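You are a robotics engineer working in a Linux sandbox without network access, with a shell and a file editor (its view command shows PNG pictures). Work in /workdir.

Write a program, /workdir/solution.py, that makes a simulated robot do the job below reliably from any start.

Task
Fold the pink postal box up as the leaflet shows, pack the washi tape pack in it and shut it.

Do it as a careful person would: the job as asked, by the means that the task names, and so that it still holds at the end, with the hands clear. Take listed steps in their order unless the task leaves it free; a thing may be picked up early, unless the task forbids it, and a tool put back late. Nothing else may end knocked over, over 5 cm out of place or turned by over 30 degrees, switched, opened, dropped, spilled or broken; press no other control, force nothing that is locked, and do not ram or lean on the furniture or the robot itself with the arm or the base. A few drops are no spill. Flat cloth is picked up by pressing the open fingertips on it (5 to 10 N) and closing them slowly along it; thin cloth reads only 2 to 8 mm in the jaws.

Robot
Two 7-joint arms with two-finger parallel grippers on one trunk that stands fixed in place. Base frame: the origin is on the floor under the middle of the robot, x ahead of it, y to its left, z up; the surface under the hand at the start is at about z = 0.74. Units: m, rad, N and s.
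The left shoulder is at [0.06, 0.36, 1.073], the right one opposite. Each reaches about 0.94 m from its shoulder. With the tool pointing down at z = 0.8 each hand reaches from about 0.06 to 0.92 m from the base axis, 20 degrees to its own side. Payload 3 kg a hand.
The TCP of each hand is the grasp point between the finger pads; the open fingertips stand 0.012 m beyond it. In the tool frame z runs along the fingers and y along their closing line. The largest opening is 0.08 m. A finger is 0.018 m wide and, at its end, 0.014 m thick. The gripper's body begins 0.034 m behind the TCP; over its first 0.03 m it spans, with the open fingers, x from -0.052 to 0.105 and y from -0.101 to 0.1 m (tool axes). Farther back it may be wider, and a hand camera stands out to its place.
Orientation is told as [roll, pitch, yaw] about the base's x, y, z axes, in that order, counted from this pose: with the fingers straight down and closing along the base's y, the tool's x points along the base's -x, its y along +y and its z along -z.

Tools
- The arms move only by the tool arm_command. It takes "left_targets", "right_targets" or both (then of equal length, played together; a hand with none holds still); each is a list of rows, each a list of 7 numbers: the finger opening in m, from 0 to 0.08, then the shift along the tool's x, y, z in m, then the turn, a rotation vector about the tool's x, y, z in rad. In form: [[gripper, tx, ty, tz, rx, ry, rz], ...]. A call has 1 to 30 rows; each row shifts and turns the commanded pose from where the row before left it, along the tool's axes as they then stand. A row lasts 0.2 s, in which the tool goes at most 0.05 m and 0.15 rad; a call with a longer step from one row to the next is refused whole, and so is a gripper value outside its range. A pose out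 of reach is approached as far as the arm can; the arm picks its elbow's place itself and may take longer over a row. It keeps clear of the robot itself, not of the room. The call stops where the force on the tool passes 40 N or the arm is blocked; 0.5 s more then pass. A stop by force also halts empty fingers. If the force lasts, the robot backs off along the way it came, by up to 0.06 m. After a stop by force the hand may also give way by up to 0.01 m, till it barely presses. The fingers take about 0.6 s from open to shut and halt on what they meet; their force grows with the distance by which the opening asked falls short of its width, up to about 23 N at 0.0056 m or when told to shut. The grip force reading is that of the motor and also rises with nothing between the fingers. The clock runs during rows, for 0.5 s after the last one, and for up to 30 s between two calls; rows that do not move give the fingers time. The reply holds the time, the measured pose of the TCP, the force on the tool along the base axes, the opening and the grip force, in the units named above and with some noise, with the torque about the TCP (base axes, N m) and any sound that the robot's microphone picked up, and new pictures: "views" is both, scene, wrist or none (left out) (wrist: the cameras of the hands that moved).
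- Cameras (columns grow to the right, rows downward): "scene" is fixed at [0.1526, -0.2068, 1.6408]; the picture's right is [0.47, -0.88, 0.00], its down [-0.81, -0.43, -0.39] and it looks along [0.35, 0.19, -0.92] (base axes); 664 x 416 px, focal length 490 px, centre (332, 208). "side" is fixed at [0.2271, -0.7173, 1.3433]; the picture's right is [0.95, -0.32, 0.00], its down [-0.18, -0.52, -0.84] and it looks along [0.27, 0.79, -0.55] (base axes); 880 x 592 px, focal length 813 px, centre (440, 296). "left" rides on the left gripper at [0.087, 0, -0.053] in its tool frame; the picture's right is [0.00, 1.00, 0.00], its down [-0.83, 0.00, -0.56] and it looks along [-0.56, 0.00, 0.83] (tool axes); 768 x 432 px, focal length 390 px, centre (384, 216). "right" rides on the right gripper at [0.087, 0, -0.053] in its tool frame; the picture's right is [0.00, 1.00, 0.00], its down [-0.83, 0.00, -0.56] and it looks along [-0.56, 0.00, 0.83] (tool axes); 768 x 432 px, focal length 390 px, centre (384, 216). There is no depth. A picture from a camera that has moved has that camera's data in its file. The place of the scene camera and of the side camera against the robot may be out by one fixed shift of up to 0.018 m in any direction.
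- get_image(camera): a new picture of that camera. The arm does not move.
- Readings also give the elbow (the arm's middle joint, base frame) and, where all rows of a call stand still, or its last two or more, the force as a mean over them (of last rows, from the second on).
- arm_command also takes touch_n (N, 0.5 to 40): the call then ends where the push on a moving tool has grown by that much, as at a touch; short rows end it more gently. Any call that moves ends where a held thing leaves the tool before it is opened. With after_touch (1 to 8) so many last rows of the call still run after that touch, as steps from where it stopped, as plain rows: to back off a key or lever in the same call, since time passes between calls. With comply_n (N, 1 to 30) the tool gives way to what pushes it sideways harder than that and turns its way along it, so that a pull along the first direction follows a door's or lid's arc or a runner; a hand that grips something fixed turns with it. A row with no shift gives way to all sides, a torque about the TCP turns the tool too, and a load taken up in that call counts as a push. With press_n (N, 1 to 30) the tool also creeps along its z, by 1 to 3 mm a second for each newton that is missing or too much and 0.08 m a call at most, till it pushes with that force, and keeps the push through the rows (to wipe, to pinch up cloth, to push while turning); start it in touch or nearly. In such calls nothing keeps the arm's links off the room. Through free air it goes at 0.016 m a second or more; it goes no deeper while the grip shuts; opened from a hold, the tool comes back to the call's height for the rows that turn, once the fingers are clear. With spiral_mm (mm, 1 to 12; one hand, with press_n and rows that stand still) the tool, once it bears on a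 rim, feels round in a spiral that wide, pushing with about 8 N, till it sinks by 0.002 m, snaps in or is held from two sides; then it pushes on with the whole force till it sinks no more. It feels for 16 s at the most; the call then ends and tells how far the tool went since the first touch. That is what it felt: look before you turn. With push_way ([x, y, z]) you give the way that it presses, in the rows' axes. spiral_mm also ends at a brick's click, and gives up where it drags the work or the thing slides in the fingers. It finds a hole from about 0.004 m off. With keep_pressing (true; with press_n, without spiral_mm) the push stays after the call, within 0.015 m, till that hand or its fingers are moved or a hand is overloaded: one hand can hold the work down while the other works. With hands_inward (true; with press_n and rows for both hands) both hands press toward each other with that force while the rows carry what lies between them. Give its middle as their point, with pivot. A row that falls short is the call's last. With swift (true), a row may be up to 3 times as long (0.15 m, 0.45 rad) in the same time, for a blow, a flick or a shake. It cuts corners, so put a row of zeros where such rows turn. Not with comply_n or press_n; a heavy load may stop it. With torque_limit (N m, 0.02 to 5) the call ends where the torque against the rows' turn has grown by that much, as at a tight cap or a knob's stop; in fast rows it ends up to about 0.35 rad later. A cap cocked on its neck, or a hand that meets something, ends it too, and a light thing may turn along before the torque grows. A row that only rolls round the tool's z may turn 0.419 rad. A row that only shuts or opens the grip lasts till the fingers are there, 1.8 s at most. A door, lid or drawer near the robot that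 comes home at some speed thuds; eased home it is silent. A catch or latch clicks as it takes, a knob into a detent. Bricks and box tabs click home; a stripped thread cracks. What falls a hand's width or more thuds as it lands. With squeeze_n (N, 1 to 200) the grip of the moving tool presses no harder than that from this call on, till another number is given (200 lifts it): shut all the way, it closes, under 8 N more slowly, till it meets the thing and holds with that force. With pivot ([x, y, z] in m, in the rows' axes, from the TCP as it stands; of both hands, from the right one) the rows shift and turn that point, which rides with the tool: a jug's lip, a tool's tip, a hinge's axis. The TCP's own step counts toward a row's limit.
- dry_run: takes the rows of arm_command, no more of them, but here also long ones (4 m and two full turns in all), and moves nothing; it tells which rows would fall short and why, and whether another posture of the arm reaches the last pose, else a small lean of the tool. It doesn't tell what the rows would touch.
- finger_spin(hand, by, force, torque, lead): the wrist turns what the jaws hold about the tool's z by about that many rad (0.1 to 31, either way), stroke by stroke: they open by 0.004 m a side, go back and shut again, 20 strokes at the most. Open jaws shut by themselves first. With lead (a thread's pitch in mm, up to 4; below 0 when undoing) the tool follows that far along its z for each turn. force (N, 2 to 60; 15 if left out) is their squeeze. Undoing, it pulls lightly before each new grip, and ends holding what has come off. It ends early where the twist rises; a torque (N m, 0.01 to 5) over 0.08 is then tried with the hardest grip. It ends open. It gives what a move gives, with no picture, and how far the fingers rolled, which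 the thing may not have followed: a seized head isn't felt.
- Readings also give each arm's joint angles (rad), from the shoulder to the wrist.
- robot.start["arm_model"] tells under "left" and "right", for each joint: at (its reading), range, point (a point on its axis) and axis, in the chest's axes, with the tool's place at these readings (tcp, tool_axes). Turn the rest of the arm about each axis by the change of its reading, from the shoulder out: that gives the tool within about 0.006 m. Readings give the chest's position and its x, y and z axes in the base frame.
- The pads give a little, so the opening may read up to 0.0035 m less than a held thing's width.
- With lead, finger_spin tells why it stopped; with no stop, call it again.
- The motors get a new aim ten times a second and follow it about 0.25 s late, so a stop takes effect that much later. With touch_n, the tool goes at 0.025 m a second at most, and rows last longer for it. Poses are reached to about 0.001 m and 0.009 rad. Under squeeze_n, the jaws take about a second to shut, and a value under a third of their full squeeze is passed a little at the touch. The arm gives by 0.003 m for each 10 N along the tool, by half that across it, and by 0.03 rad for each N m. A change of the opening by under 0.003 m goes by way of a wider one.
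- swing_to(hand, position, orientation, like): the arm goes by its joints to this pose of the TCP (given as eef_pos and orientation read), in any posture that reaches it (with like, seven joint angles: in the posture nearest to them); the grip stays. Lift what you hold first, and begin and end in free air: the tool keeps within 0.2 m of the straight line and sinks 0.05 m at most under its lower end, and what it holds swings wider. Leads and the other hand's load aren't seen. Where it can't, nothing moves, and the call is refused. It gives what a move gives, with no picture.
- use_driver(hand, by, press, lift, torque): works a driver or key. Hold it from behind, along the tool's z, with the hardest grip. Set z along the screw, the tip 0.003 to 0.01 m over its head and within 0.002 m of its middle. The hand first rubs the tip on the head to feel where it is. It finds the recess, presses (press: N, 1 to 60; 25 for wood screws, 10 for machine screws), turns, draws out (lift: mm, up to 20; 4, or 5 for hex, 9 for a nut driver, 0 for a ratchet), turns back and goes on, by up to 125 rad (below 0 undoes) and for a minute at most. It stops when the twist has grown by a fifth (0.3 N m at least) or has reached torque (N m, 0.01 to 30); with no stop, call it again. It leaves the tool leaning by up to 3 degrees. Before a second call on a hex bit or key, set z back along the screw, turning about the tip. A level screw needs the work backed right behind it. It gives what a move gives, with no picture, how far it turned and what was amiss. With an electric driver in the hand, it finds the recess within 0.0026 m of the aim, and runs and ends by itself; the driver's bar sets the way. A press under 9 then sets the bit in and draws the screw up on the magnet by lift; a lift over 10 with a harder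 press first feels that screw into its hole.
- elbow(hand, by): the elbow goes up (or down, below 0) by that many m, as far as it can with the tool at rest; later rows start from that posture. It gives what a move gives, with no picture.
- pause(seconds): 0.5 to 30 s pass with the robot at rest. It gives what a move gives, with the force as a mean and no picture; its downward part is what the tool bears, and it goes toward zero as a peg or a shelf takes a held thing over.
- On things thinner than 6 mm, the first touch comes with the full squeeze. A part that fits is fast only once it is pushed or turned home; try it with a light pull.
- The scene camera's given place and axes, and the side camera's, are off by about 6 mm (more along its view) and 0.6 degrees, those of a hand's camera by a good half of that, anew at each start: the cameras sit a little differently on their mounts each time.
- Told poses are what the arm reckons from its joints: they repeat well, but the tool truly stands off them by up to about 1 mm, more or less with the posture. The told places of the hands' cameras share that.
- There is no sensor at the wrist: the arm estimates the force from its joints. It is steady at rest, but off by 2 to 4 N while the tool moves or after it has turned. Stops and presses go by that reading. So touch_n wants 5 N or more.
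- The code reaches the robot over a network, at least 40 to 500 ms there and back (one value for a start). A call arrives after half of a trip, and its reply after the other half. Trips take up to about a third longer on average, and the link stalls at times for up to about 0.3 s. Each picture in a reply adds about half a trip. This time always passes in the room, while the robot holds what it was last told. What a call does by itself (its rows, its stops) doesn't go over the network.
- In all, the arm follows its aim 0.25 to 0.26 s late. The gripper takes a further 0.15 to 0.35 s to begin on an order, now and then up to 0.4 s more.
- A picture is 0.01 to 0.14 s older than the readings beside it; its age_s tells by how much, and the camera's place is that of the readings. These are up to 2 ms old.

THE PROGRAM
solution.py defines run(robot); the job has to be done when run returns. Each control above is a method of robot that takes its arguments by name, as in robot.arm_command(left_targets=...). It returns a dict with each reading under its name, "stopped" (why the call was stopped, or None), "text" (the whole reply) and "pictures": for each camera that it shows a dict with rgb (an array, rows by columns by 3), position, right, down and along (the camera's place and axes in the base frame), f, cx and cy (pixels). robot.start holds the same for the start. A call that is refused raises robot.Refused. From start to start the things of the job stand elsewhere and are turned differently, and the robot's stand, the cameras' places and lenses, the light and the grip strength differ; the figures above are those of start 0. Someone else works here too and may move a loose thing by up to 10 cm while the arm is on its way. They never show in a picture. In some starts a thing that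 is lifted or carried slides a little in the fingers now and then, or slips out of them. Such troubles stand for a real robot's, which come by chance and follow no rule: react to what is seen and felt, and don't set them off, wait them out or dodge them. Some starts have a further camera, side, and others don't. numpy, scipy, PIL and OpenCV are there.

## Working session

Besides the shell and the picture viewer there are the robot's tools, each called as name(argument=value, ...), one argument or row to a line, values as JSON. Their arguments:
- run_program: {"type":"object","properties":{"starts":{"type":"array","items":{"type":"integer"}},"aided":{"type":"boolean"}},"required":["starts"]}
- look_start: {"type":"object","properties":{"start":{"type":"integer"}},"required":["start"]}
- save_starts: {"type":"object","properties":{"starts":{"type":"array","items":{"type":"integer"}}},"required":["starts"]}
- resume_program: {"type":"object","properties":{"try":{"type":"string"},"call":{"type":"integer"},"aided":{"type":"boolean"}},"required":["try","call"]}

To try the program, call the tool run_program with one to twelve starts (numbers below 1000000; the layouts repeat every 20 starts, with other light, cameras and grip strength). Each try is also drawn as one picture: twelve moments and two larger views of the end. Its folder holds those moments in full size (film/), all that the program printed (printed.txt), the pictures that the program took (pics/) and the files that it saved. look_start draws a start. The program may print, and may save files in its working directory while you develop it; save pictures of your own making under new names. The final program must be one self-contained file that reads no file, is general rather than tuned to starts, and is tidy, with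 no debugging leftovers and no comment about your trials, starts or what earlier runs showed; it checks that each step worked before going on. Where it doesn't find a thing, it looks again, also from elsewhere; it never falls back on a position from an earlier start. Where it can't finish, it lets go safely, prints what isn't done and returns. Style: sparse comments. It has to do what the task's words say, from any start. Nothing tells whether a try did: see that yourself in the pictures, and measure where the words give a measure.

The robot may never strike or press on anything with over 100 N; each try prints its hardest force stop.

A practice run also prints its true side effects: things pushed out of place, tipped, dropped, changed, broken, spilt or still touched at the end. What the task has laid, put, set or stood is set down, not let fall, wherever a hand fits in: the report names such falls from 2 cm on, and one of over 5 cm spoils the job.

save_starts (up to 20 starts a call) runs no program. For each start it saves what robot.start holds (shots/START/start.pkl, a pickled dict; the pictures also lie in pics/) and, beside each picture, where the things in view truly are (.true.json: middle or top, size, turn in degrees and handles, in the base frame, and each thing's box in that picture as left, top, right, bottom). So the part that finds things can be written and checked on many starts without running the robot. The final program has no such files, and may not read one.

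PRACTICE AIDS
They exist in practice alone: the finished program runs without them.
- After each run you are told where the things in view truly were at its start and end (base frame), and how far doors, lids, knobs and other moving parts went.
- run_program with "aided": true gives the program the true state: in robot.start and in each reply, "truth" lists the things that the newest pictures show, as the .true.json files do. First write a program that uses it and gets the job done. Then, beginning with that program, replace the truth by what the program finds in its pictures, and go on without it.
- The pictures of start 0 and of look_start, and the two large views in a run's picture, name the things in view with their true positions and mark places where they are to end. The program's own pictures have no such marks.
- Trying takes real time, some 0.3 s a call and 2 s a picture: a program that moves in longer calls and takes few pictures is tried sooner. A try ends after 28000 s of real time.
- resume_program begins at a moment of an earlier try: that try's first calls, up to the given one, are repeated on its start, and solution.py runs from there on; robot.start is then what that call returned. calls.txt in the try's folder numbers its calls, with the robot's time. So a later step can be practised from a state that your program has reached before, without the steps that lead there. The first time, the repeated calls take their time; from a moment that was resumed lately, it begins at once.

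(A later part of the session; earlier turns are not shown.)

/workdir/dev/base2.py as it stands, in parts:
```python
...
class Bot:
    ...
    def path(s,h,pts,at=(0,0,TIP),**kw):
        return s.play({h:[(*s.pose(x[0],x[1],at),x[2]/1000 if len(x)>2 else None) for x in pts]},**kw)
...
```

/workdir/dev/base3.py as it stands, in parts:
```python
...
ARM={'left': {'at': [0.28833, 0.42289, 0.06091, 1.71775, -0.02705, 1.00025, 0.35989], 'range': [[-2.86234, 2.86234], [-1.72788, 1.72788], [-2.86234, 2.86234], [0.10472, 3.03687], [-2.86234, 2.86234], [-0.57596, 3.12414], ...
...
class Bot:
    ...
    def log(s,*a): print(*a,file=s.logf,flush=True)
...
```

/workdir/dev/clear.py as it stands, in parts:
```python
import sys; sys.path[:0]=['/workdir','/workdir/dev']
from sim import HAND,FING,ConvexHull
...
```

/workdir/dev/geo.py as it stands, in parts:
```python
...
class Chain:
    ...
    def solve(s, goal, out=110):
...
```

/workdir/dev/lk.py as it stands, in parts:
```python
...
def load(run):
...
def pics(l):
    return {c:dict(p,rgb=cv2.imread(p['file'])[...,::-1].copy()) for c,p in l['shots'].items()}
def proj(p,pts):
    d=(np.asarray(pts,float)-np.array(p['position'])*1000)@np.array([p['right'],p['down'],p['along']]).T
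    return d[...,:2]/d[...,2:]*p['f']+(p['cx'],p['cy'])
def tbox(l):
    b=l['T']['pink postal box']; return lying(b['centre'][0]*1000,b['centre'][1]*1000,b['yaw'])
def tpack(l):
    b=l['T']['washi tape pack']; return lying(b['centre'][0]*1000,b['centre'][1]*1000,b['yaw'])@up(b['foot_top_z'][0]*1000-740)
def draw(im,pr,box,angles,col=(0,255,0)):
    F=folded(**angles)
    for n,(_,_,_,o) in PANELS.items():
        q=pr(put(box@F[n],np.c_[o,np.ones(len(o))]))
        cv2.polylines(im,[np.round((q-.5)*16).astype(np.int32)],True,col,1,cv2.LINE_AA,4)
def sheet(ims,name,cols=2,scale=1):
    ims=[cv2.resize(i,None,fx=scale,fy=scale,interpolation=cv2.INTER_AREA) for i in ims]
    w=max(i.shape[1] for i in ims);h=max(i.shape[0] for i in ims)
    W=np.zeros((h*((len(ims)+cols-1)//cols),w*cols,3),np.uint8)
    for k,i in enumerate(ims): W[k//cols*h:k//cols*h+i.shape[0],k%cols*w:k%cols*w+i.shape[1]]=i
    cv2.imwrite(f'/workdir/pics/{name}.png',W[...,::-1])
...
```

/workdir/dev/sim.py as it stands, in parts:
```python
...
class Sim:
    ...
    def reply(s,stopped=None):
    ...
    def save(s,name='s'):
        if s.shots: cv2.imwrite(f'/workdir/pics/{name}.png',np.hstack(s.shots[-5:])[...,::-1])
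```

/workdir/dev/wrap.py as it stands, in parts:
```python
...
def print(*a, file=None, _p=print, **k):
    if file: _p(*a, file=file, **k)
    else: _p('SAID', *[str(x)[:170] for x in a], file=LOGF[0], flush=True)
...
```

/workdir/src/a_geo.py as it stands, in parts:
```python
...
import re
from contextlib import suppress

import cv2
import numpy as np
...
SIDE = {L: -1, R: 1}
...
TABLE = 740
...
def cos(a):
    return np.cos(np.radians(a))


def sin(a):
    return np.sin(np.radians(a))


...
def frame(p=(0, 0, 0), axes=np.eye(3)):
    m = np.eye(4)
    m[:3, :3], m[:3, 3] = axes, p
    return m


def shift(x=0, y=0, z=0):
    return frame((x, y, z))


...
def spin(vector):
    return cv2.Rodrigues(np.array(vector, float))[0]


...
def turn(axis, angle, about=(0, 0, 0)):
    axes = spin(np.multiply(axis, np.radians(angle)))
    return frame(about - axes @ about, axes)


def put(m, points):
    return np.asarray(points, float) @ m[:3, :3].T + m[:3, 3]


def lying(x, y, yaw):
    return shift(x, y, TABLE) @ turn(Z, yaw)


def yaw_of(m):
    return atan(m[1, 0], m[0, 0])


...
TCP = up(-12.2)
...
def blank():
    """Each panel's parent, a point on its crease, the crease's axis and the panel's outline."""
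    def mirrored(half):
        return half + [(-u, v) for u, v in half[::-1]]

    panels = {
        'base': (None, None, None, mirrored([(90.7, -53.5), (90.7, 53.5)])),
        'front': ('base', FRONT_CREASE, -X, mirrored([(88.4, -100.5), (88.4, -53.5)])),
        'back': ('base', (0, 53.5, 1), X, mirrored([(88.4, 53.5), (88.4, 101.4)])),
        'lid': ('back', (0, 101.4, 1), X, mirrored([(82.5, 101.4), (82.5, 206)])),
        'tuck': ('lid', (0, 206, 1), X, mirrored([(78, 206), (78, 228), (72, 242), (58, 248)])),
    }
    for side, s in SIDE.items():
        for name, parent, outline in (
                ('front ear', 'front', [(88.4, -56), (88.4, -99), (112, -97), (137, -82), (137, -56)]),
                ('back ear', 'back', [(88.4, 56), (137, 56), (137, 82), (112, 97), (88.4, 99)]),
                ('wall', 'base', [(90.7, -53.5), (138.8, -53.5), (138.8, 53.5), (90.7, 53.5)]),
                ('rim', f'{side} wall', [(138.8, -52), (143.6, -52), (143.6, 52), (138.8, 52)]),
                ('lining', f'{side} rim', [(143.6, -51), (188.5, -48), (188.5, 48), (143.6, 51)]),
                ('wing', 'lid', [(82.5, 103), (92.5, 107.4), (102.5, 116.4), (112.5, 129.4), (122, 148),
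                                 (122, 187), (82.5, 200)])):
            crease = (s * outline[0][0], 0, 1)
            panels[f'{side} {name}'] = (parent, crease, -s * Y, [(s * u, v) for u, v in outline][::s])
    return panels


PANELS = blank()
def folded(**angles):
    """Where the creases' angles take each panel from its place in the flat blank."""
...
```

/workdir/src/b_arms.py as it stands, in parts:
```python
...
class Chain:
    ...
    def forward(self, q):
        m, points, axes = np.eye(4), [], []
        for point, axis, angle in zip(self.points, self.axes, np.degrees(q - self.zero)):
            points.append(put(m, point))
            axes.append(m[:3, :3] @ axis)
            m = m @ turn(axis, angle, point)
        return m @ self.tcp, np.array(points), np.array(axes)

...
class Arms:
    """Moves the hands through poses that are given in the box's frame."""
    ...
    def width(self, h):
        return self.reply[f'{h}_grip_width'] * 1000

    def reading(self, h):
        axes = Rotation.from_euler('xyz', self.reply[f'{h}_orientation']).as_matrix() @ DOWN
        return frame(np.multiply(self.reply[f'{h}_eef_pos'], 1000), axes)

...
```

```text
start 39: the program ran to its end; ended at 42 s after 27 calls; force stops 0; side effects: none; picture: runs/076_start39/film.png
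truly, at the start (base frame, m): pink postal box middle [0.393, -0.123, 0.741], turned -92.0 degrees; washi tape pack middle [0.566, 0.063, 0.75], turned 56.0 degrees; pink postal box inside top [0.397, -0.123, 0.742], turned -92.0 degrees; pink postal box right lid wing middle [0.546, -0.228, 0.741], turned to 0.0 degrees (shut 90.0, open 0.0); leaflet middle [0.784, -0.165, 0.873], turned -90.0 degrees; pink postal box right back ear middle [0.465, -0.237, 0.741], turned to 0.0 degrees (shut 90.0, open 0.0); pink postal box left lid wing middle [0.553, -0.028, 0.741], turned to 0.0 degrees (shut 90.0, open 0.0); pink postal box left back ear middle [0.473, -0.014, 0.741], turned to 0.0 degrees (shut 90.0, open 0.0); pink postal box left inner wall middle [0.399, 0.044, 0.741], turned to 0.0 degrees (shut 90.0, open 0.0); pink postal box lid middle [0.547, -0.128, 0.741], turned to -0.0 degrees (shut 90.0, open 0.0); pink postal box tuck flap middle [0.62, -0.131, 0.741], turned to -0.0 degrees (shut 90.0, open 0.0); pink postal box right inner wall middle [0.387, -0.29, 0.741], turned to 0.0 degrees (shut 90.0, open 0.0); pink postal box left wall top middle [0.398, 0.019, 0.741], turned to 0.0 degrees (shut 90.0, open 0.0); pink postal box right wall top middle [0.388, -0.264, 0.741], turned to 0.0 degrees (shut 90.0, open 0.0); pink postal box right outer wall middle [0.389, -0.238, 0.741], turned to 0.0 degrees (shut 90.0, open 0.0); pink postal box back wall middle [0.471, -0.125, 0.741], turned to -0.0 degrees (shut 90.0, open 0.0)
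truly, at the end (base frame, m): pink postal box middle [0.393, -0.123, 0.741], turned -92.0 degrees; washi tape pack middle [0.616, 0.077, 0.75], turned -180.0 degrees; pink postal box inside top [0.397, -0.123, 0.742], turned -92.0 degrees; pink postal box left lid wing middle [0.553, -0.028, 0.741], turned to 0.0 degrees (shut 90.0, open 0.0); pink postal box left back ear middle [0.473, -0.014, 0.741], turned to 0.0 degrees (shut 90.0, open 0.0); letter peg middle [0.475, -0.55, 0.767], turned -90.0 degrees; pink postal box right inner wall middle [0.387, -0.29, 0.741], turned to 0.0 degrees (shut 90.0, open 0.0); pink postal box tuck flap middle [0.62, -0.131, 0.741], turned to -0.0 degrees (shut 90.0, open 0.0); pink postal box right wall top middle [0.388, -0.264, 0.741], turned to 0.0 degrees (shut 90.0, open 0.0); letter peg middle [0.53, -0.55, 0.767], turned -90.0 degrees; letter rack middle [0.475, -0.55, 0.75], turned -90.0 degrees; pink postal box lid middle [0.547, -0.128, 0.741], turned to -0.0 degrees (shut 90.0, open 0.0); pink postal box left inner wall middle [0.399, 0.044, 0.741], turned to 0.0 degrees (shut 90.0, open 0.0); pink postal box left wall top middle [0.398, 0.019, 0.741], turned to 0.0 degrees (shut 90.0, open 0.0); pink postal box right back ear middle [0.465, -0.237, 0.741], turned to 0.0 degrees (shut 90.0, open 0.0); pink postal box right outer wall middle [0.389, -0.238, 0.741], turned to 0.0 degrees (shut 90.0, open 0.0)
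truly, parts that move: pink postal box right lid wing turns from 90 (shut) to 0 (open) degrees: 0 at the start, 0 to 0 on the way, 0 at the end; pink postal box right back ear turns from 90 (shut) to 0 (open) degrees: 0 at the start, 0 to 0 on the way, 0 at the end; pink postal box left lid wing turns from 90 (shut) to 0 (open) degrees: 0 at the start, 0 to 0 on the way, 0 at the end; pink postal box left back ear turns from 90 (shut) to 0 (open) degrees: 0 at the start, 0 to 0 on the way, 0 at the end; pink postal box left inner wall turns from 90 (shut) to 0 (open) degrees: 0 at the start, 0 to 0 on the way, 0 at the end; pink postal box lid turns from 90 (shut) to 0 (open) degrees: -0 at the start, -0 to -0 on the way, -0 at the end; pink postal box tuck flap turns from 90 (shut) to 0 (open) degrees: -0 at the start, -0 to -0 on the way, -0 at the end; pink postal box right inner wall turns from 90 (shut) to 0 (open) degrees: 0 at the start, 0 to 0 on the way, 0 at the end
```

```bash
cd /workdir && cat > src/c_eyes.py <<'E'
# Pictures

def outline_points(spacing=6):
    """Points round all panels: each one's panel, its place in the blank and the outline's direction there."""
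    rows = []
    for number, (*_, outline) in enumerate(PANELS.values()):
        for start, end in zip(np.array(outline), np.roll(outline, -1, axis=0)):
            length = norm(end - start)
            count = round(length / spacing)
            rows += [(number, *start + (end - start) * (i + .5) / count, 1, 1, *(end - start) / length, 0, 0)
                     for i in range(count)]
    rows = np.array(rows)
    return rows[:, 0].astype(int), rows[:, 1:5, None], rows[:, 5:, None]


OWNER, POINTS, DIRECTIONS = outline_points()


class Shape:
    """The box in the room, with its creases at given angles."""

    def __init__(self, box, angles):
        self.box, self.angles = box, angles
        self.frames = box @ np.array(list(folded(**angles).values()))
        frames = self.frames[OWNER, :3]
        self.points, self.along, self.face = (frames @ POINTS)[..., 0], (frames @ DIRECTIONS)[..., 0], frames[..., 2]


def dots(a, b):
    return (a * b).sum(-1, keepdims=True)


class Picture:
    """A camera's picture, read at points in the room."""

    def __init__(self, shot, mount, robot_spheres):
        axes = Rotation.from_matrix(np.transpose([shot['right'], shot['down'], shot['along']])).as_matrix()
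        self.told, self.mount = frame(np.multiply(shot['position'], 1000), axes), mount
        self.f, self.centre = shot['f'], np.float32([shot['cx'] - .5, shot['cy'] - .5])
        self.colour = np.log(cv2.GaussianBlur(np.float32(shot['rgb']), (0, 0), .7) + 8)
        # Shade and warm or cool light leave this tint alone: it is high on pink and low on green.
        tint = self.colour @ np.float32([1, -2, 1])
        red = self.colour[..., 0]
        self.tint = tint - np.percentile(tint[red >= np.percentile(red, 30)], 12)
        self.clear = np.ones_like(tint)
        for centre, radius in robot_spheres:
            seen = put(inv(self.pose), centre)
            if seen[2] > max(radius, .5 * norm(seen)):
                size = self.f * radius * norm(seen) / seen[2] ** 2
                cv2.circle(self.clear, self.pixels(centre).astype(int).tolist(), int(size), 0, -1)
        self.pink = np.float32(np.clip(self.tint / .4, .15, 1) - .6) * self.clear

    @property
    def pose(self):
        return self.told @ frame(self.mount[:3], spin(np.radians(self.mount[3:])))

    def pixels(self, points):
        seen = put(inv(self.pose), points)
        return seen[..., :2] / np.maximum(seen[..., 2:], 5) * self.f + self.centre

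    def read(self, layer, points):
        pixels = np.float32(self.pixels(points))
        values = cv2.remap(layer, pixels.reshape(-1, *pixels.shape[-2:]), None, cv2.INTER_LINEAR)
        return values.reshape(pixels.shape[:-1] + layer.shape[2:])

    def cover(self, shape):
        cover = np.zeros_like(self.pink)
        for m, (*_, outline) in zip(shape.frames, PANELS.values()):
            corners = self.pixels(put(m, [(u, v, 1) for u, v in outline]))
            cv2.fillPoly(cover, [np.int32(np.round(8 * corners))], 1, shift=3)
        return cover

    def edges(self, shape):
        """Outline points on the faces in view, their outward normals across the view, and which show their cut."""
        rays, outward = shape.points - self.pose[:3, 3], np.cross(shape.along, shape.face)
        normals = np.cross(shape.along, rays)
        normals *= np.sign(dots(normals, outward)) / norm(normals, axis=1)[:, None]
        return shape.points - shape.face * np.sign(dots(shape.face, rays)), normals, dots(outward, rays)[:, 0] < 0

    def across(self, layer, points, normals, offsets):
        return self.read(layer, points + np.multiply.outer(offsets, normals))

    def silhouette(self, shape):
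        points, normals, _ = self.edges(shape)
        inside, *outside = self.across(self.cover(shape), points, normals, [-3.5, 3.5, 7])
        clear = self.across(self.clear, points, normals, [-4, 4]).min(0)
        return points, normals, (inside > .5) & (sum(outside) < .5) & (clear > .9)

    def gaps(self, shape, reach):
        """How far outside the shape's silhouette the card's edge lies, where one is found within reach."""
        points, normals, expected = self.silhouette(shape)
        offsets = np.arange(-reach - 2, reach + 2.1, .5)
        pink = self.across(self.pink, points, normals, offsets)
        fall = sum(pink[4 - i:len(pink) - 4 - i] - pink[4 + i:len(pink) - 4 + i] for i in (1, 2, 4)) / 3
        best = (fall * (1 - .4 * np.abs(offsets[4:-4, None]) / reach)).argmax(0)
        found = expected & (fall.max(0) > .22) & (best > 0) & (best < len(fall) - 1)
        near = np.abs(np.arange(len(fall))[:, None] - best) < 5
        weights = np.clip(fall, 1e-3, 1) ** 4 * near
        return offsets[4:-4] @ weights / weights.sum(0), normals, expected, found

    def support(self, shape, names):
        """The pink area that the shape explains, with a bonus for these panels' cut edges on pink ground."""
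        area = (self.cover(shape) * self.pink).sum() * (norm((self.pose - shape.box)[:3, 3]) / self.f) ** 2
        points, normals, cut = self.edges(shape)
        pink = self.across(self.pink, points, normals, [-3, 0, 1, 2, 5])
        line = np.clip(np.minimum(pink[0], pink[4]) - pink[1:4].min(0), 0, .4)
        return area + 100 * line[cut & np.isin(OWNER, [list(PANELS).index(name) for name in names])].sum()


def scan(pose, probes, reach, step, turns):
    """The pose, shifted and turned, at which the probes (picture, layer, points, weights) add up highest."""
    offsets = np.arange(-reach, reach + .1, step)
    shifts = np.array([(x, y, 0) for x in offsets for y in offsets])
    scores = np.array([sum(picture.read(layer, put(pose @ turn(Z, angle), points) + shifts[:, None]) @ weights
                           for picture, layer, points, weights in probes) for angle in turns])
    angle, place = np.unravel_index(scores.argmax(), scores.shape)
    return frame(shifts[place]) @ pose @ turn(Z, turns[angle]), scores.max()


def seek(pictures, shape, reach, swivel):
    probes = []
    for picture in pictures:
        points, normals, _ = picture.edges(shape)
        outer = picture.across(picture.cover(shape), points, normals, [4, 9]).max(0) < .5
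        points, normals = points[outer][::3], normals[outer][::3]
        pairs = put(inv(shape.box), np.r_[points - 9 * normals, points + 9 * normals])
        probes.append((picture, picture.pink, pairs, np.repeat([1, -1], len(points))))
    return Shape(scan(shape.box, probes, reach, 10, np.arange(-swivel, swivel + 1, 5))[0], shape.angles)


def fit(pictures, shape, slack, mounts=()):
    """Draws the silhouette onto the card's edges; `slack` tells how far each crease may be from its angle."""
    def state(x):
        for (mount, _), values in zip(mounts, x[3 + len(slack):].reshape(-1, 6)):
            mount[:] = values
        angles = {name: shape.angles[name] + change for name, change in zip(slack, x[3:])}
        return Shape(shape.box @ shift(*x[:2]) @ turn(Z, x[2]), shape.angles | angles)

    def seen(x):
        points = state(x).points
        return np.array([put(inv(picture.pose), points) for picture in pictures])

    spread = np.r_[8, 8, 4, list(slack.values()), np.ravel([spread for _, spread in mounts])]
    x = np.r_[np.zeros(3 + len(slack)), np.ravel([mount for mount, _ in mounts])]
    for reach in (16, 12, 9, 6, 4, 3, 3):
        gaps, normals, _, found = map(np.array, zip(*[picture.gaps(state(x), reach) for picture in pictures]))
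        normals = normals @ np.array([picture.pose[:3, :3] for picture in pictures])
        here = seen(x)
        slopes = np.array([dots(seen(x + step) - here, normals)[found, 0] for step in .1 * np.eye(len(x))]) / .1
        trust, step = 1 / (1 + (here[found, 2] / 300) ** 2), np.zeros_like(x)
        for _ in range(4):
            weighted = slopes * trust / (1 + ((gaps[found] - step @ slopes) * 3 / reach) ** 2) ** 2
            step = np.linalg.solve(weighted @ slopes.T + np.diag(spread ** -2.), weighted @ gaps[found] - x / spread ** 2)
        x = x + step
    return state(x)


def agreement(pictures, shape):
    """The share of the silhouette in view that lies on an edge of the card."""
    _, _, expected, found = map(np.array, zip(*[picture.gaps(shape, 3.5) for picture in pictures]))
    return found.sum() / max(expected.sum(), 80)
E
cat > dev/vis.py <<'E'
"""offline access to the vision code"""
import sys,re,time; sys.path.insert(0,'/workdir/dev')
from lk import *
for f in ('a_geo','b_arms','c_eyes'): exec(compile(open(f'/workdir/src/{f}.py').read(),f,'exec'))
exec(re.search(r'ARM=.*\n',open('/workdir/dev/base3.py').read())[0])
def fm(v,d=1): return '['+' '.join(f'{x+0:.{d}f}' for x in np.round(v,d))+']'
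class Fake:
    Refused=Exception
    def __init__(s,l): s.start=dict(l['reply'],arm_model=ARM); s.l=l
    def get_image(s,camera): return dict(pictures=s.p)
def err(box,l):
    d=inv(tbox(l))@box; return np.r_[d[:2,3],yaw_of(d)]
def tang(l): return dict.fromkeys(PANELS,0.)|l['true']
def rgb(p): return np.uint8(np.clip(np.exp(p.colour)-8,0,255)*(.55+.45*p.clear[...,None]))
def show(p,shape,reach=3.5):
    im=rgb(p); g,n,e,f=p.gaps(shape,reach); P=p.pixels(p.edges(shape)[0])
    for q,a in zip(P[e],f[e]): cv2.circle(im,np.int32(np.round(q)).tolist(),1,(0,255,0) if a else (0,0,255),-1)
    return im if im.shape[1]!=768 else im[::-1,::-1].copy()
E
cat > /tmp/p.py <<'E'
import sys; sys.path.insert(0,'/workdir/dev')
from vis import *
l=load('074_start8')[3]; a=Arms(Fake(l))
for h in SIDE:
    m,p,ax=a.chains[h].forward(np.array(l['reply'][h+'_joint angles'])); print(np.round(p),np.round(m[:3,3]),np.round(ax,2))
E
python /tmp/p.py; python -V
```

```text
[[  60.  360. 1073.]
 [  60.  360. 1073.]
 [-150.  305. 1303.]
 [-111.  234. 1321.]
 [ 198.   27. 1195.]
 [ 198.   27. 1195.]
 [ 277.  -10. 1087.]] [277. -10. 987.] [[ 0.    0.   -1.  ]
 [-0.25  0.97  0.  ]
 [ 0.66  0.17 -0.73]
 [ 0.59  0.48  0.65]
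 [-0.81  0.37  0.46]
 [ 0.41  0.91 -0.  ]
 [ 0.   -0.    1.  ]]
[[  60. -360. 1073.]
 [  60. -360. 1073.]
 [ -71. -523. 1310.]
 [  -7. -505. 1358.]
 [ 274. -284. 1194.]
 [ 274. -284. 1194.]
 [ 338. -224. 1087.]] [ 338. -224.  987.] [[ 0.    0.    1.  ]
 [-0.78  0.63  0.  ]
 [-0.41 -0.52  0.75]
 [-0.47  0.83  0.31]
 [ 0.59  0.56 -0.59]
 [-0.69  0.73 -0.  ]
 [ 0.   -0.   -1.  ]]
Python 3.13.15
```

```bash
cd /workdir && cat >> src/c_eyes.py <<'E'


class Eyes(Arms):
    """Keeps track of the box, its creases, the pack and the table's front edge and left end."""

    def __init__(self, robot):
        super().__init__(robot)
        self.mounts = {camera: np.zeros(6) for camera in ('scene', L, R)}
        self.angles = dict.fromkeys(PANELS, 0.)
        self.locked = set()
        self.edge = self.end = self.pack = None

    def spheres(self):
        """Spheres that enclose both arms."""
        for h, chain in self.chains.items():
            _, joints, axes = chain.forward(np.array(self.reply[f'{h}_joint angles']))
            hand, half = self.reading(h) @ inv(TCP), self.width(h) / 2
            limbs = [(joints[[0, 3]], 85), (joints[[3, 4]], 70), ((joints[3], joints[4] + 70 * axes[5]), 65)]
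            limbs += [(put(hand, ends), radius) for *ends, radius in (
                (-270 * Z, -110 * Z, 54), ((0, -82, -76), (0, 82, -76), 40), ((87, 0, -64), (87, 0, -70), 28))]
            for s in (-1, 1):
                limbs += [(put(hand, [(0, s * (half + 7), -8), (0, s * (half + 7), -14)]), 14.5),
                          (put(hand, [(0, s * (half + 11), -24), (0, s * (half + 15), -44)]), 16)]
            for ends, radius in limbs:
                yield from ((centre, radius) for centre in np.linspace(*ends, 8))

    def snap(self, *hands):
        spheres = list(self.spheres())
        return [Picture(self.robot.get_image(camera=camera)['pictures'][camera], self.mounts[camera], spheres)
                for camera in ('scene', *hands)]


E
cat >> dev/vis.py <<'E'
def feed(e,l):
    e.robot.p=pics(l); e.reply=l['reply']
    return e.snap(*[c for c in l['shots'] if c!='scene'])
SPREAD={'scene':[12]*3+[.7]*3,L:[3.5]*3+[.4]*3,R:[3.5]*3+[.4]*3}
def calibrate(run):
    Ls=load(run); e=Eyes(Fake(Ls[0])); t=time.time()
    P=feed(e,Ls[0])
    s=seek(P,Shape(lying(520,-80,-90),e.angles),300,180); s0=s.box; t1=time.time()-t
    P=feed(e,Ls[2])+feed(e,Ls[3])+P
    H=[p for p in P if p.mount is not e.mounts['scene']]
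    s=seek(H,s,40,5)
    e.mounts['scene'][:3]=(s.box-s0)[:3,3]@P[0].told[:3,:3]
    s=fit(P,s,{},[(e.mounts[c],SPREAD[c]) for c in SPREAD])
    e.box=s.box; e.P=P; e.s0=s0
    return e,Ls,s
RUNS=[f'076_start{n}' for n in (21,22,24,25,26,27,29,30,32,33,35,39)]+['074_start8','075_start18','071_start3','071_start11','071_start17','062_start14','065_start0','065_start5','061_start16']
E
cat > /tmp/p.py <<'E'
import sys; sys.path.insert(0,'/workdir/dev')
from vis import *
for run in RUNS[:3]:
    t=time.time(); e,Ls,s=calibrate(run)
    print(run,fm(err(e.s0,Ls[0])),fm(err(s.box,Ls[0])),fm([agreement([p],s) for p in e.P],2),*[fm(m) for m in e.mounts.values()],round(time.time()-t,1))
sheet([show(p,s) for p in e.P[:6]],'m1',3,.8)
E
python /tmp/p.py
```

```text
076_start21 [16.4 6.0 2.0] [0.7 -0.6 0.4] [0.99 0.98 0.99 0.97 0.98 0.98 0.99] [-5.9 0.7 24.9 0.0 -0.3 -0.3] [1.7 -0.3 8.1 0.1 0.0 -0.2] [-2.8 0.8 0.1 0.3 0.0 0.3] 2.6
076_start22 [-7.2 4.6 -2.0] [0.7 0.2 -0.1] [0.85 0.99 0.99 0.98 0.99 0.99 0.98] [3.4 -3.3 -4.2 0.0 0.0 -0.3] [-1.5 2.1 1.4 -0.1 -0.3 0.0] [-0.4 3.5 3.7 -0.1 -0.2 0.0] 2.7
076_start24 [-11.0 1.2 -1.0] [0.6 0.6 0.6] [0.92 0.99 0.99 0.94 0.98 0.99 0.91] [6.1 5.4 2.8 0.1 0.3 -0.1] [-3.4 1.1 2.1 0.0 0.0 -0.3] [1.6 0.7 6.0 -0.3 0.4 0.2] 2.4
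```

View /workdir/pics/m1.png

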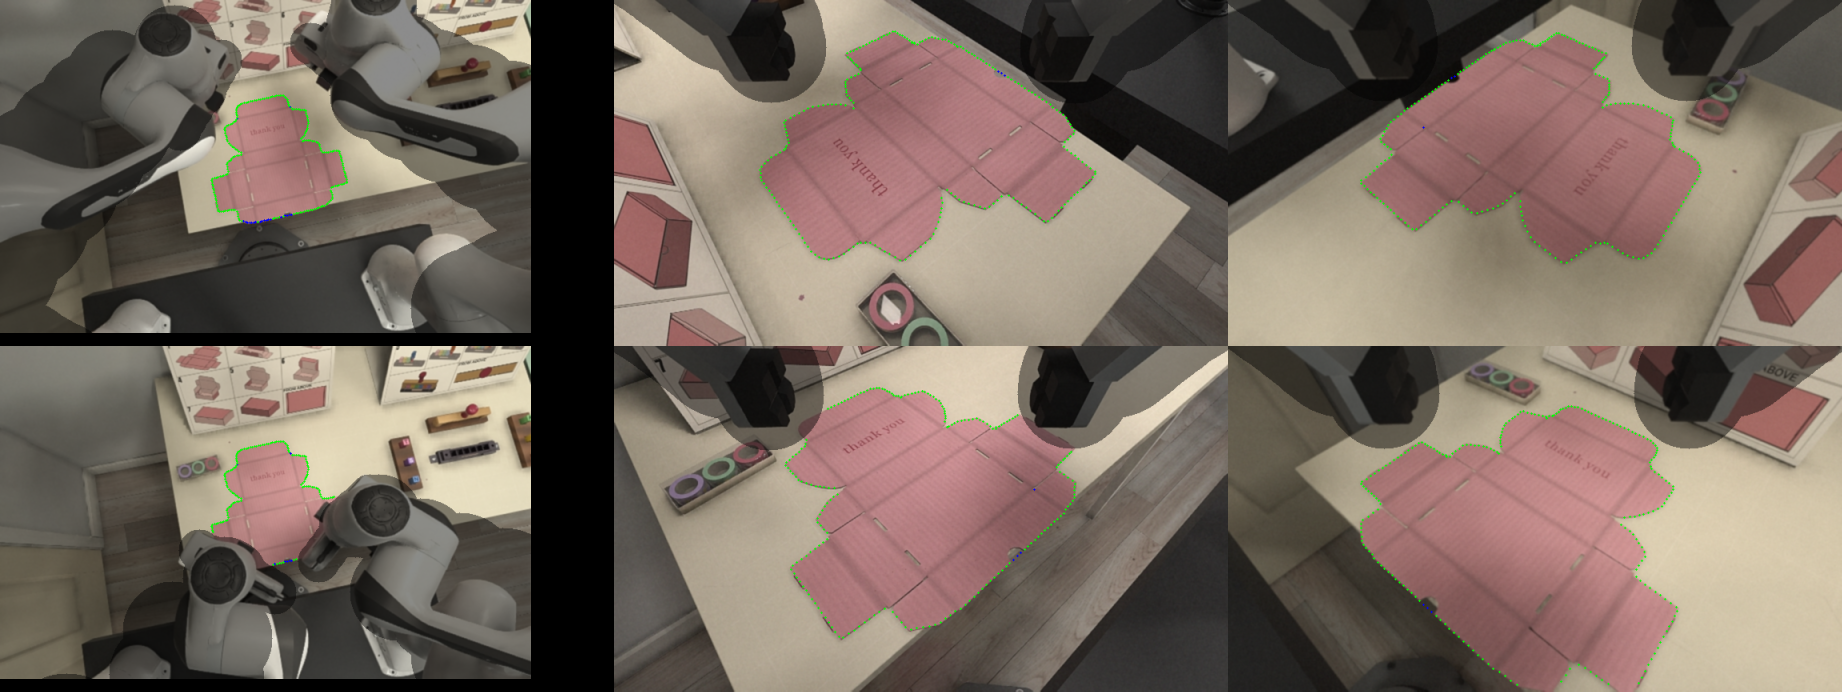

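```bash
cd /workdir && cat > /tmp/p.py <<'E'
import sys; sys.path.insert(0,'/workdir/dev')
from vis import *
S=4
v,u=np.mgrid[260:-110:-1/S,0:200:1/S]; acc=np.zeros(u.shape); w=acc.copy(); packs=[]
pv,pu=np.mgrid[35:-35:-.5,-75:75:.5]
G=np.zeros(len(OWNER)); N=G.copy()
for run in RUNS:
    e,Ls,s=calibrate(run)
    print(run,fm(err(e.s0,Ls[0]),0),fm(err(s.box,Ls[0])),round(min(agreement([p],s) for p in e.P),2),*[fm(m[:3],0) for m in e.mounts.values()])
    for p in e.P:
        if p.mount is e.mounts['scene']: continue
        for m in (1,-1):
            pts=put(s.box,np.stack([m*u,v,u*0+2],-1)); acc+=p.read(p.pink,pts); w+=p.read(p.clear,pts)
        g,_,_,f=p.gaps(s,4); G+=g*f; N+=f
    if Ls[4]['find']==['pack']:
        p=feed(e,Ls[4])[1]; packs.append(np.uint8(np.clip(np.exp(p.read(p.colour,put(tpack(Ls[4]),np.stack([pu,pv,pu*0+18],-1))))-8,0,255)))
im=np.repeat(np.uint8(np.clip((acc/w+.5)*270,0,255))[...,None],3,2)
draw(im,lambda q:np.c_[q[:,0]*S+.5,(260-q[:,1])*S+.5],np.eye(4),{},(255,0,0))
sheet([im],'m1',1); sheet(packs,'m2',5)
np.save('/tmp/avg.npy',acc/w)
c=max(cv2.findContours(np.uint8(acc/w>-.03),0,1)[0],key=len); c=cv2.approxPolyDP(c,2.5,True)[:,0]
print([(float(a/S),float(260-b/S)) for a,b in c])
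E
python /tmp/p.py
```

```text
076_start21 [16 6 2] [0.7 -0.6 0.4] 0.97 [-6 1 25] [2 0 8] [-3 1 0]
076_start22 [-7 5 -2] [0.7 0.2 -0.1] 0.85 [3 -3 -4] [-2 2 1] [0 4 4]
076_start24 [-11 1 -1] [0.6 0.6 0.6] 0.91 [6 5 3] [-3 1 2] [2 1 6]
076_start25 [-5 13 -2] [0.1 1.2 0.6] 0.89 [5 4 9] [-2 -1 1] [2 -3 5]
076_start26 [-4 -15 -1] [0.3 0.3 0.6] 0.92 [1 -4 7] [1 1 -3] [1 3 2]
076_start27 [35 -4 2] [0.1 0.3 0.1] 0.92 [-17 6 17] [-2 -3 1] [2 2 0]
076_start29 [7 -9 -2] [-0.1 0.7 -0.1] 0.95 [-4 0 4] [2 -4 1] [2 2 6]
076_start30 [-4 5 2] [0.0 0.7 -0.2] 0.84 [10 1 12] [-1 4 -1] [-1 1 7]
076_start32 [13 -1 -1] [-0.3 0.8 0.2] 0.95 [-6 4 -3] [0 0 0] [0 0 5]
076_start33 [-9 15 0] [1.4 -0.7 -0.1] 0.94 [-3 12 5] [-1 3 7] [-2 0 1]
076_start35 [5 4 -1] [0.1 -0.3 -0.2] 0.79 [0 1 17] [-2 1 5] [2 5 2]
076_start39 [6 17 2] [0.1 0.0 0.0] 0.99 [-2 11 14] [2 3 5] [1 -1 0]
074_start8 [-22 8 -1] [-0.3 -0.4 0.3] 0.95 [12 9 14] [-2 1 2] [-2 -2 -7]
075_start18 [18 -10 3] [0.8 0.2 0.1] 0.76 [-1 -7 26] [-1 0 0] [-2 2 -3]
071_start3 [11 -9 -2] [0.5 -0.4 0.3] 0.95 [1 -7 25] [0 -1 6] [-1 2 5]
071_start11 [-3 2 1] [-0.2 1.0 0.1] 0.96 [7 -2 21] [-2 1 2] [3 1 4]
071_start17 [12 0 0] [-0.2 0.0 0.4] 0.91 [-2 3 7] [1 1 7] [-2 -1 3]
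062_start14 [6 -4 2] [1.5 -0.3 0.0] 0.9 [2 1 19] [-1 2 9] [-1 4 -2]
065_start0 [7 -1 0] [-0.2 1.2 -0.2] 0.98 [-3 0 18] [3 1 4] [-1 -2 -1]
065_start5 [-19 -4 -2] [-0.1 0.6 0.3] 0.85 [9 5 7] [0 0 2] [-1 0 1]
061_start16 [11 -28 -1] [0.7 0.3 -0.4] 0.71 [-2 -8 9] [-2 1 1] [2 -1 5]
[(0.0, 247.5), (0.0, -90.0), (3.0, -90.25), (6.5, -92.0), (9.25, -95.0), (11.0, -99.25), (14.25, -100.5), (86.0, -100.25), (91.75, -98.5), (111.75, -97.25), (136.25, -83.0), (136.75, -61.75), (134.0, -54.75), (139.5, -50.75), (184.5, -48.0), (188.25, -46.5), (188.75, -39.25), (190.5, -34.0), (190.5, -22.25), (188.75, -16.25), (188.5, 14.5), (190.25, 20.75), (190.25, 36.0), (188.75, 39.5), (188.5, 46.0), (187.25, 47.75), (143.5, 50.5), (139.0, 51.5), (134.0, 55.25), (136.75, 62.5), (136.75, 80.75), (135.0, 84.5), (112.5, 97.25), (91.0, 99.0), (83.75, 102.5), (84.5, 103.75), (95.5, 109.0), (102.75, 116.0), (110.25, 126.25), (119.75, 143.75), (121.5, 148.75), (121.5, 184.0), (121.0, 185.75), (118.75, 187.5), (86.0, 199.0), (82.75, 201.25), (81.75, 204.0), (77.75, 207.75), (77.25, 228.75), (76.0, 234.0), (72.0, 240.25), (64.0, 245.75), (56.0, 247.5)]
```

View /workdir/pics/m1.png

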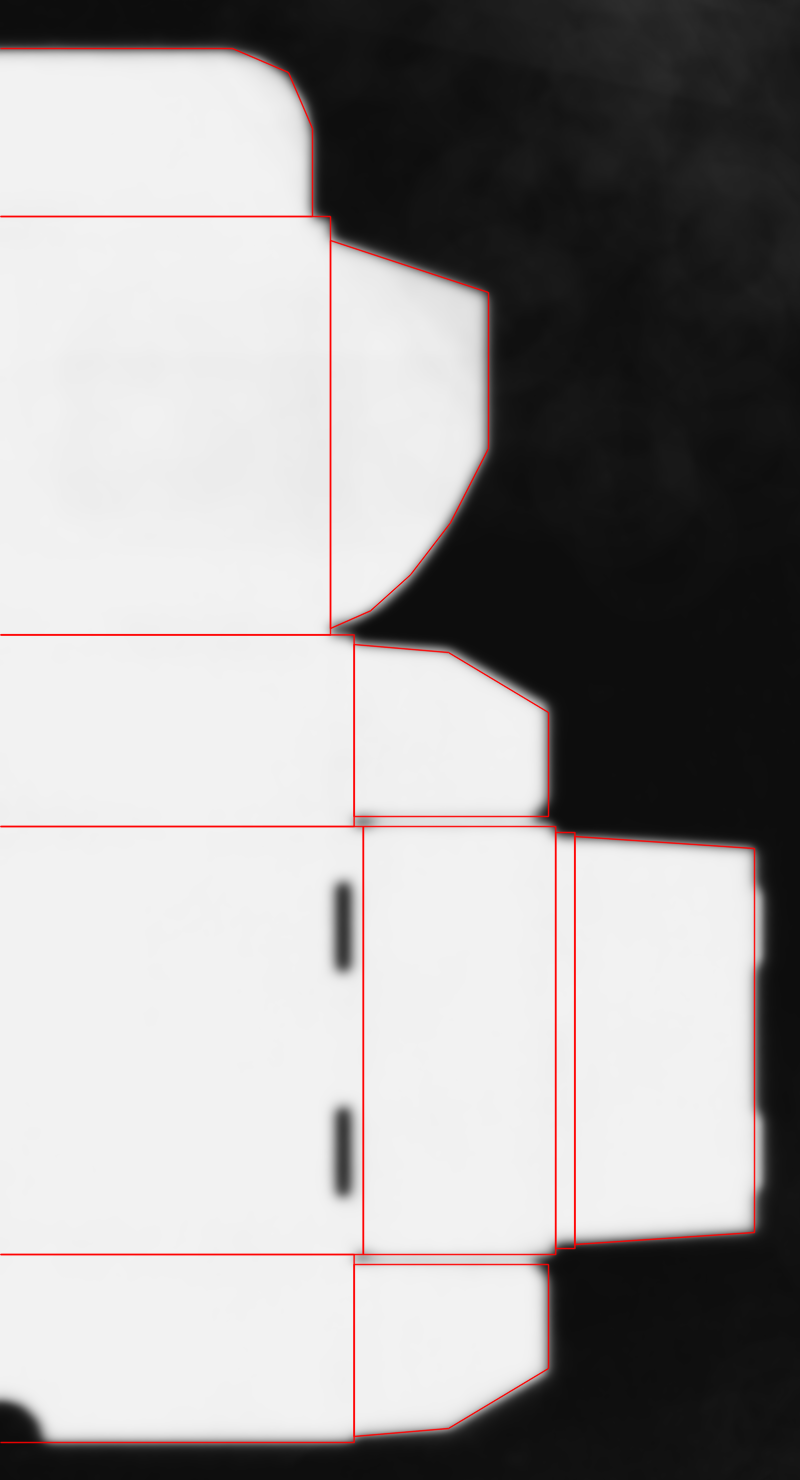

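View /workdir/pics/m2.png

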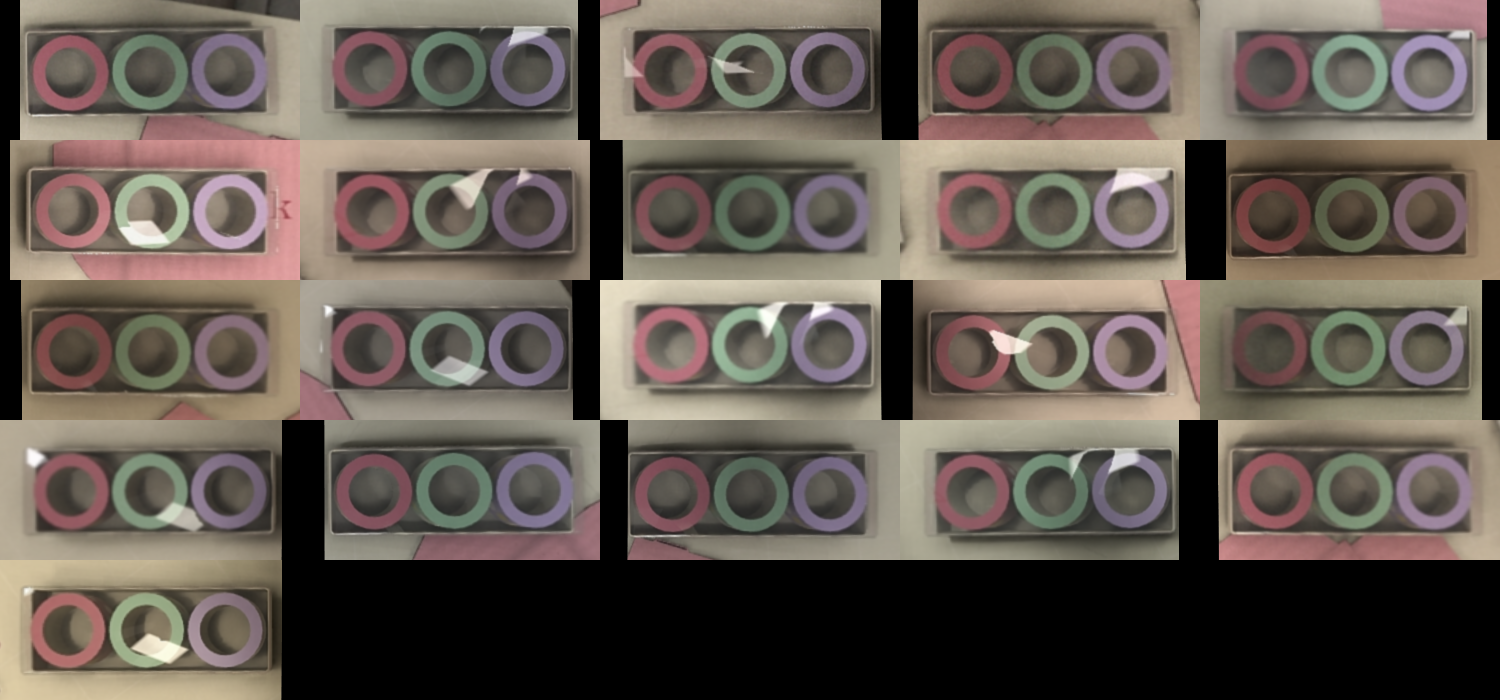

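```bash
cd /workdir && python - <<'E'
s=open('src/a_geo.py').read()
for a,b in (("(88.4, -100.5)","(88.4, -101.4)"),("[(78, 206), (78, 228), (72, 242), (58, 248)]","[(78.3, 206), (78.3, 230), (72, 243), (58, 249)]"),
 ("[(88.4, -56), (88.4, -99), (112, -97), (137, -82), (137, -56)]","[(88.4, -56), (88.4, -99.5), (113, -98), (138, -83), (138, -56)]"),
 ("[(88.4, 56), (137, 56), (137, 82), (112, 97), (88.4, 99)]","[(88.4, 56), (138, 56), (138, 83), (113, 98), (88.4, 99.5)]"),
 ("(188.5, -48), (188.5, 48)","(190, -48), (190, 48)"),
 ("[(82.5, 103), (92.5, 107.4), (102.5, 116.4), (112.5, 129.4), (122, 148),\n                                 (122, 187), (82.5, 200)]","[(82.5, 103), (96, 109), (110, 124), (122.5, 148), (122.5, 187.5), (82.5, 201)]")):
    assert a in s,a; s=s.replace(a,b)
open('src/a_geo.py','w').write(s)
s=open('src/c_eyes.py').read()
s=s.replace('''

class Eyes(Arms):''','''

def sweep(pictures, shape, names):
    """Tries these creases through their whole range, the first two also together."""
    def best(*choices):
        trials = [Shape(shape.box, shape.angles | dict(choice)) for choice in product(*choices)]
        return max([shape, *trials], key=lambda trial: sum(picture.support(trial, names) for picture in pictures)
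                   - sum(abs(trial.angles[name] - shape.angles[name]) for name in names))

    def span(name, step):
        low, high = {'lid': (-110, 98), 'back': (0, 110)}.get(name, (-15, 140))
        return [(name, angle) for angle in range(low, high, step)]

    if len(names) > 1:
        shape = best(*[span(name, 10) for name in names[:2]])
    for name in names:
        shape = best(span(name, 2))
    return shape


def spot_pack(pictures, pose, reach):
    """The pack's pose, by its red, green and lilac rolls, or None."""
    ring = np.array([(cos(a), sin(a), 0) for a in range(0, 360, 20)])
    points, weights = np.r_[14 * ring, 17.3 * ring, 9 * ring] + 18 * Z, np.repeat([1, 1, -2], 18) / 36
    green, others = [], []
    for picture in pictures:
        blue = picture.colour[..., 2] - picture.colour[..., 1]
        green += [(picture, np.clip(-picture.tint / .3, -.2, 1), points, .4 * weights)]
        others += [(picture, np.clip(picture.tint / .5, 0, 1), points - 39.5 * X, .2 * weights),
                   (picture, np.clip((blue - np.median(blue)) / .35, 0, 1), points + 39.5 * X, .4 * weights)]
    pose, _ = scan(pose, green, reach, 4, [0])
    pose, _ = scan(pose, green + others, 6, 2, np.arange(0, 360, 4))
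    pose, score = scan(pose, green + others, 2, .5, np.arange(-3, 3.1, .5))
    SCORES.append(score)
    return pose if score > .35 else None


def table_edge(pictures, places, ends, axis):
    """The place along the axis where all pictures show a step in colour between those ends."""
    lines, steps, seen = np.linspace(*ends, 50) + np.multiply.outer(places, axis)[:, None], 0, 30
    for picture in pictures:
        sides = [lines + offset * axis for offset in (-3, 3)]
        bare = np.prod([picture.read(picture.pink, side) < -.15 for side in sides], axis=0)
        step = norm(np.subtract(*[picture.read(picture.colour, side) for side in sides]), axis=2)
        steps, seen = steps + (bare * np.tanh(step / .5)).sum(1), seen + bare.sum(1)
    SCORES.append(steps / seen)
    return places[np.argmax(steps / seen)]

SCORES = []

class Eyes(Arms):''')
open('src/c_eyes.py','w').write(s)
s=open('src/a_geo.py').read()
s=s.replace("from contextlib import suppress\n","from contextlib import suppress\nfrom itertools import product\n")
open('src/a_geo.py','w').write(s)
E
cat > /tmp/p.py <<'E'
import sys; sys.path.insert(0,'/workdir/dev')
from vis import *
def perr(p,l):
    if p is None: return f'NONE {SCORES[-1]:.2f}'
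    d=inv(tpack(l))@p; return fm([*d[:2,3],yaw_of(d)],0)+f'{SCORES[-1]:.2f}'
def second():
    s=SCORES[-1]; i=s.argmax(); return f'{s.max():.2f}/{s[abs(np.arange(len(s))-i)>12].max():.2f}'
M=[]
for run in RUNS:
    e,Ls,s=calibrate(run); M.append([m[2] for m in e.mounts.values()]+list(err(s.box,Ls[0])))
    x,y=np.array(Ls[3]['T']['letter rack']['centre'][:2])*1000; bx,by,_=put(s.box,70*Y)
    ed=table_edge(e.P,np.arange(bx-350,bx-60),[(0,by-300,TABLE),(0,by+150,TABLE)],X); a=second()
    en=table_edge(e.P,np.arange(by+100,by+500),[(ed+10,0,TABLE),(ed+380,0,TABLE)],Y); b=second()
    o=[]
    for l in Ls:
        if l['find']==['pack']: o.append(perr(spot_pack(feed(e,l),lying(ed+250,en-280,0),320),l))
    print(run,fm([ed-(x-200),en-(y+675)],0),a,b,*o)
print(np.mean(M,0),np.std(M,0))
E
python /tmp/p.py
```

```text
076_start21 [0 5] 0.78/0.36 0.82/0.33 [-2 1 0]0.62 [-1 0 0]1.20 [-2 -1 0]1.30
076_start22 [0 4] 0.86/0.73 0.79/0.15 [2 0 0]0.67 [0 0 0]1.00 [0 0 0]1.00
076_start24 [-104 4] 0.64/0.62 0.66/0.28 [2 0 1]0.44 [0 0 1]0.95 [0 1 0]0.98
076_start25 [0 5] 0.85/0.55 0.87/0.24 [0 2 0]0.44 [1 0 -1]0.97 [1 -1 -2]1.00
076_start26 [0 5] 0.87/0.54 0.89/0.28 [0 -1 0]0.39 [0 -1 0]1.15 [1 -1 0]1.15
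076_start27 [0 5] 0.87/0.54 0.76/0.31 [0 1 0]0.58 [1 0 0]0.66 [1 1 1]0.83
076_start29 [-1 6] 0.89/0.52 0.85/0.32 [1 0 0]0.53 [1 0 0]1.25 [1 -1 -1]1.28
076_start30 [1 5] 0.78/0.61 0.82/0.16 [0 2 0]0.64 [0 -1 0]0.84 [0 -1 1]0.89
076_start32 [0 5] 0.83/0.64 0.80/0.17 [1 -2 1]0.47 [2 -1 0]1.02 [2 -1 0]1.05
076_start33 [-1 4] 0.86/0.57 0.84/0.29 [-2 -1 1]0.39 [0 -2 0]0.99 [-1 -2 0]1.09
076_start35 [-2 5] 0.81/0.65 0.84/0.16 [-1 0 0]0.45 [0 0 0]1.18 [0 0 0]1.20
076_start39 [0 5] 0.74/0.66 0.82/0.16 [0 2 0]0.59 [-1 1 -1]1.08 [2 1 -1]1.11
074_start8 [-1 5] 0.84/0.57 0.83/0.14 [2 -1 0]0.65 [1 3 1]0.76 [1 3 0]0.85 [4 0 1]0.90 [4 0 0]0.91 [3 -1 0]0.78 [2 3 -1]0.86 [-1 3 0]0.68
075_start18 [0 4] 0.83/0.31 0.79/0.13 [0 -2 1]0.60 [0 -1 0]0.71 [0 0 0]0.95
071_start3 [-159 237] 0.71/0.67 0.52/0.42 [0 2 0]0.60 [0 1 0]1.06 [-2 2 0]0.75 [-1 1 0]1.13 [0 1 0]1.06 [0 2 0]1.22 [0 1 0]1.21 [0 1 0]1.27 [-1 1 0]1.07 [-1 0 0]0.85
071_start11 [1 6] 0.76/0.59 0.74/0.13 [1 0 0]0.58 [1 -1 0]1.16 [2 -1 -1]0.89 [2 -1 0]1.28 [-1 -1 0]1.37 [0 0 0]1.26 [0 0 0]1.27 [0 0 0]1.33 [-1 -1 0]1.39 [1 -1 0]0.91
071_start17 [1 6] 0.81/0.64 0.85/0.39 [-2 2 1]0.60 [0 0 0]1.08 [1 1 2]1.02 [1 1 0]1.14 [0 1 0]1.15 [1 2 0]0.87 [1 1 0]0.88 [0 -1 0]1.25 [2 -2 0]1.42 [2 -2 0]1.43 [0 0 0]1.27 [0 1 1]0.85
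062_start14 [-1 4] 0.84/0.70 0.81/0.19 [-2 0 0]0.42 [-1 -1 -1]1.00 [0 -1 0]0.99 NONE 0.11 [0 -1 0]1.01 [0 -1 1]0.70
065_start0 [1 5] 0.79/0.52 0.79/0.31 [2 0 1]0.52 [1 -1 1]1.30 [0 0 0]1.29 [1 -1 0]1.27 [1 -1 0]1.29 NONE 0.12 [0 0 0]1.30 [0 0 2]0.91
065_start5 [0 4] 0.85/0.57 0.88/0.35 [1 0 0]0.56 [1 0 0]1.30 [0 0 -1]1.36 [0 0 -1]1.32 [0 0 -1]1.33 NONE 0.08 [0 0 -1]1.39 [0 0 0]0.70
061_start16 [1 4] 0.69/0.50 0.82/0.15 [0 0 0]0.40 [-1 0 1]1.00 [0 0 0]1.13
[ 6.18935253  0.58987372 -0.06011766  0.28409116  0.10398419  0.15285482] [8.48650108 3.1274995  3.42312404 0.47964627 0.58227515 0.29878535]
```

```bash
cd /workdir && cat > /tmp/p.py <<'E'
import sys; sys.path.insert(0,'/workdir/dev')
from vis import *
im=np.full((600,1200,3),255,np.uint8); ims=[]
for k,run in enumerate(RUNS):
    e,Ls,s=calibrate(run)
    x,y=np.array(Ls[3]['T']['letter rack']['centre'][:2])*1000; bx,by,_=put(s.box,70*Y); ed=x-200
    col=np.random.randint(0,220,3).tolist()
    pl=np.arange(bx-350,bx-60); table_edge(e.P,pl,[(0,by-300,TABLE),(0,by+150,TABLE)],X); cv2.polylines(im,[np.int32(np.c_[600+3*(ed-pl),290-300*SCORES[-1]])],False,col)
    pl=np.arange(by+100,by+500); table_edge(e.P,pl,[(ed+10,0,TABLE),(ed+380,0,TABLE)],Y); cv2.polylines(im,[np.int32(np.c_[600+3*(pl-y-680),590-300*SCORES[-1]])],False,col)
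    ims.append(pics(Ls[0])['scene']['rgb'])
sheet([im],'m1',1); sheet(ims[:20],'m2',5,.5)
E
python /tmp/p.py
```

```text
(no output)
```

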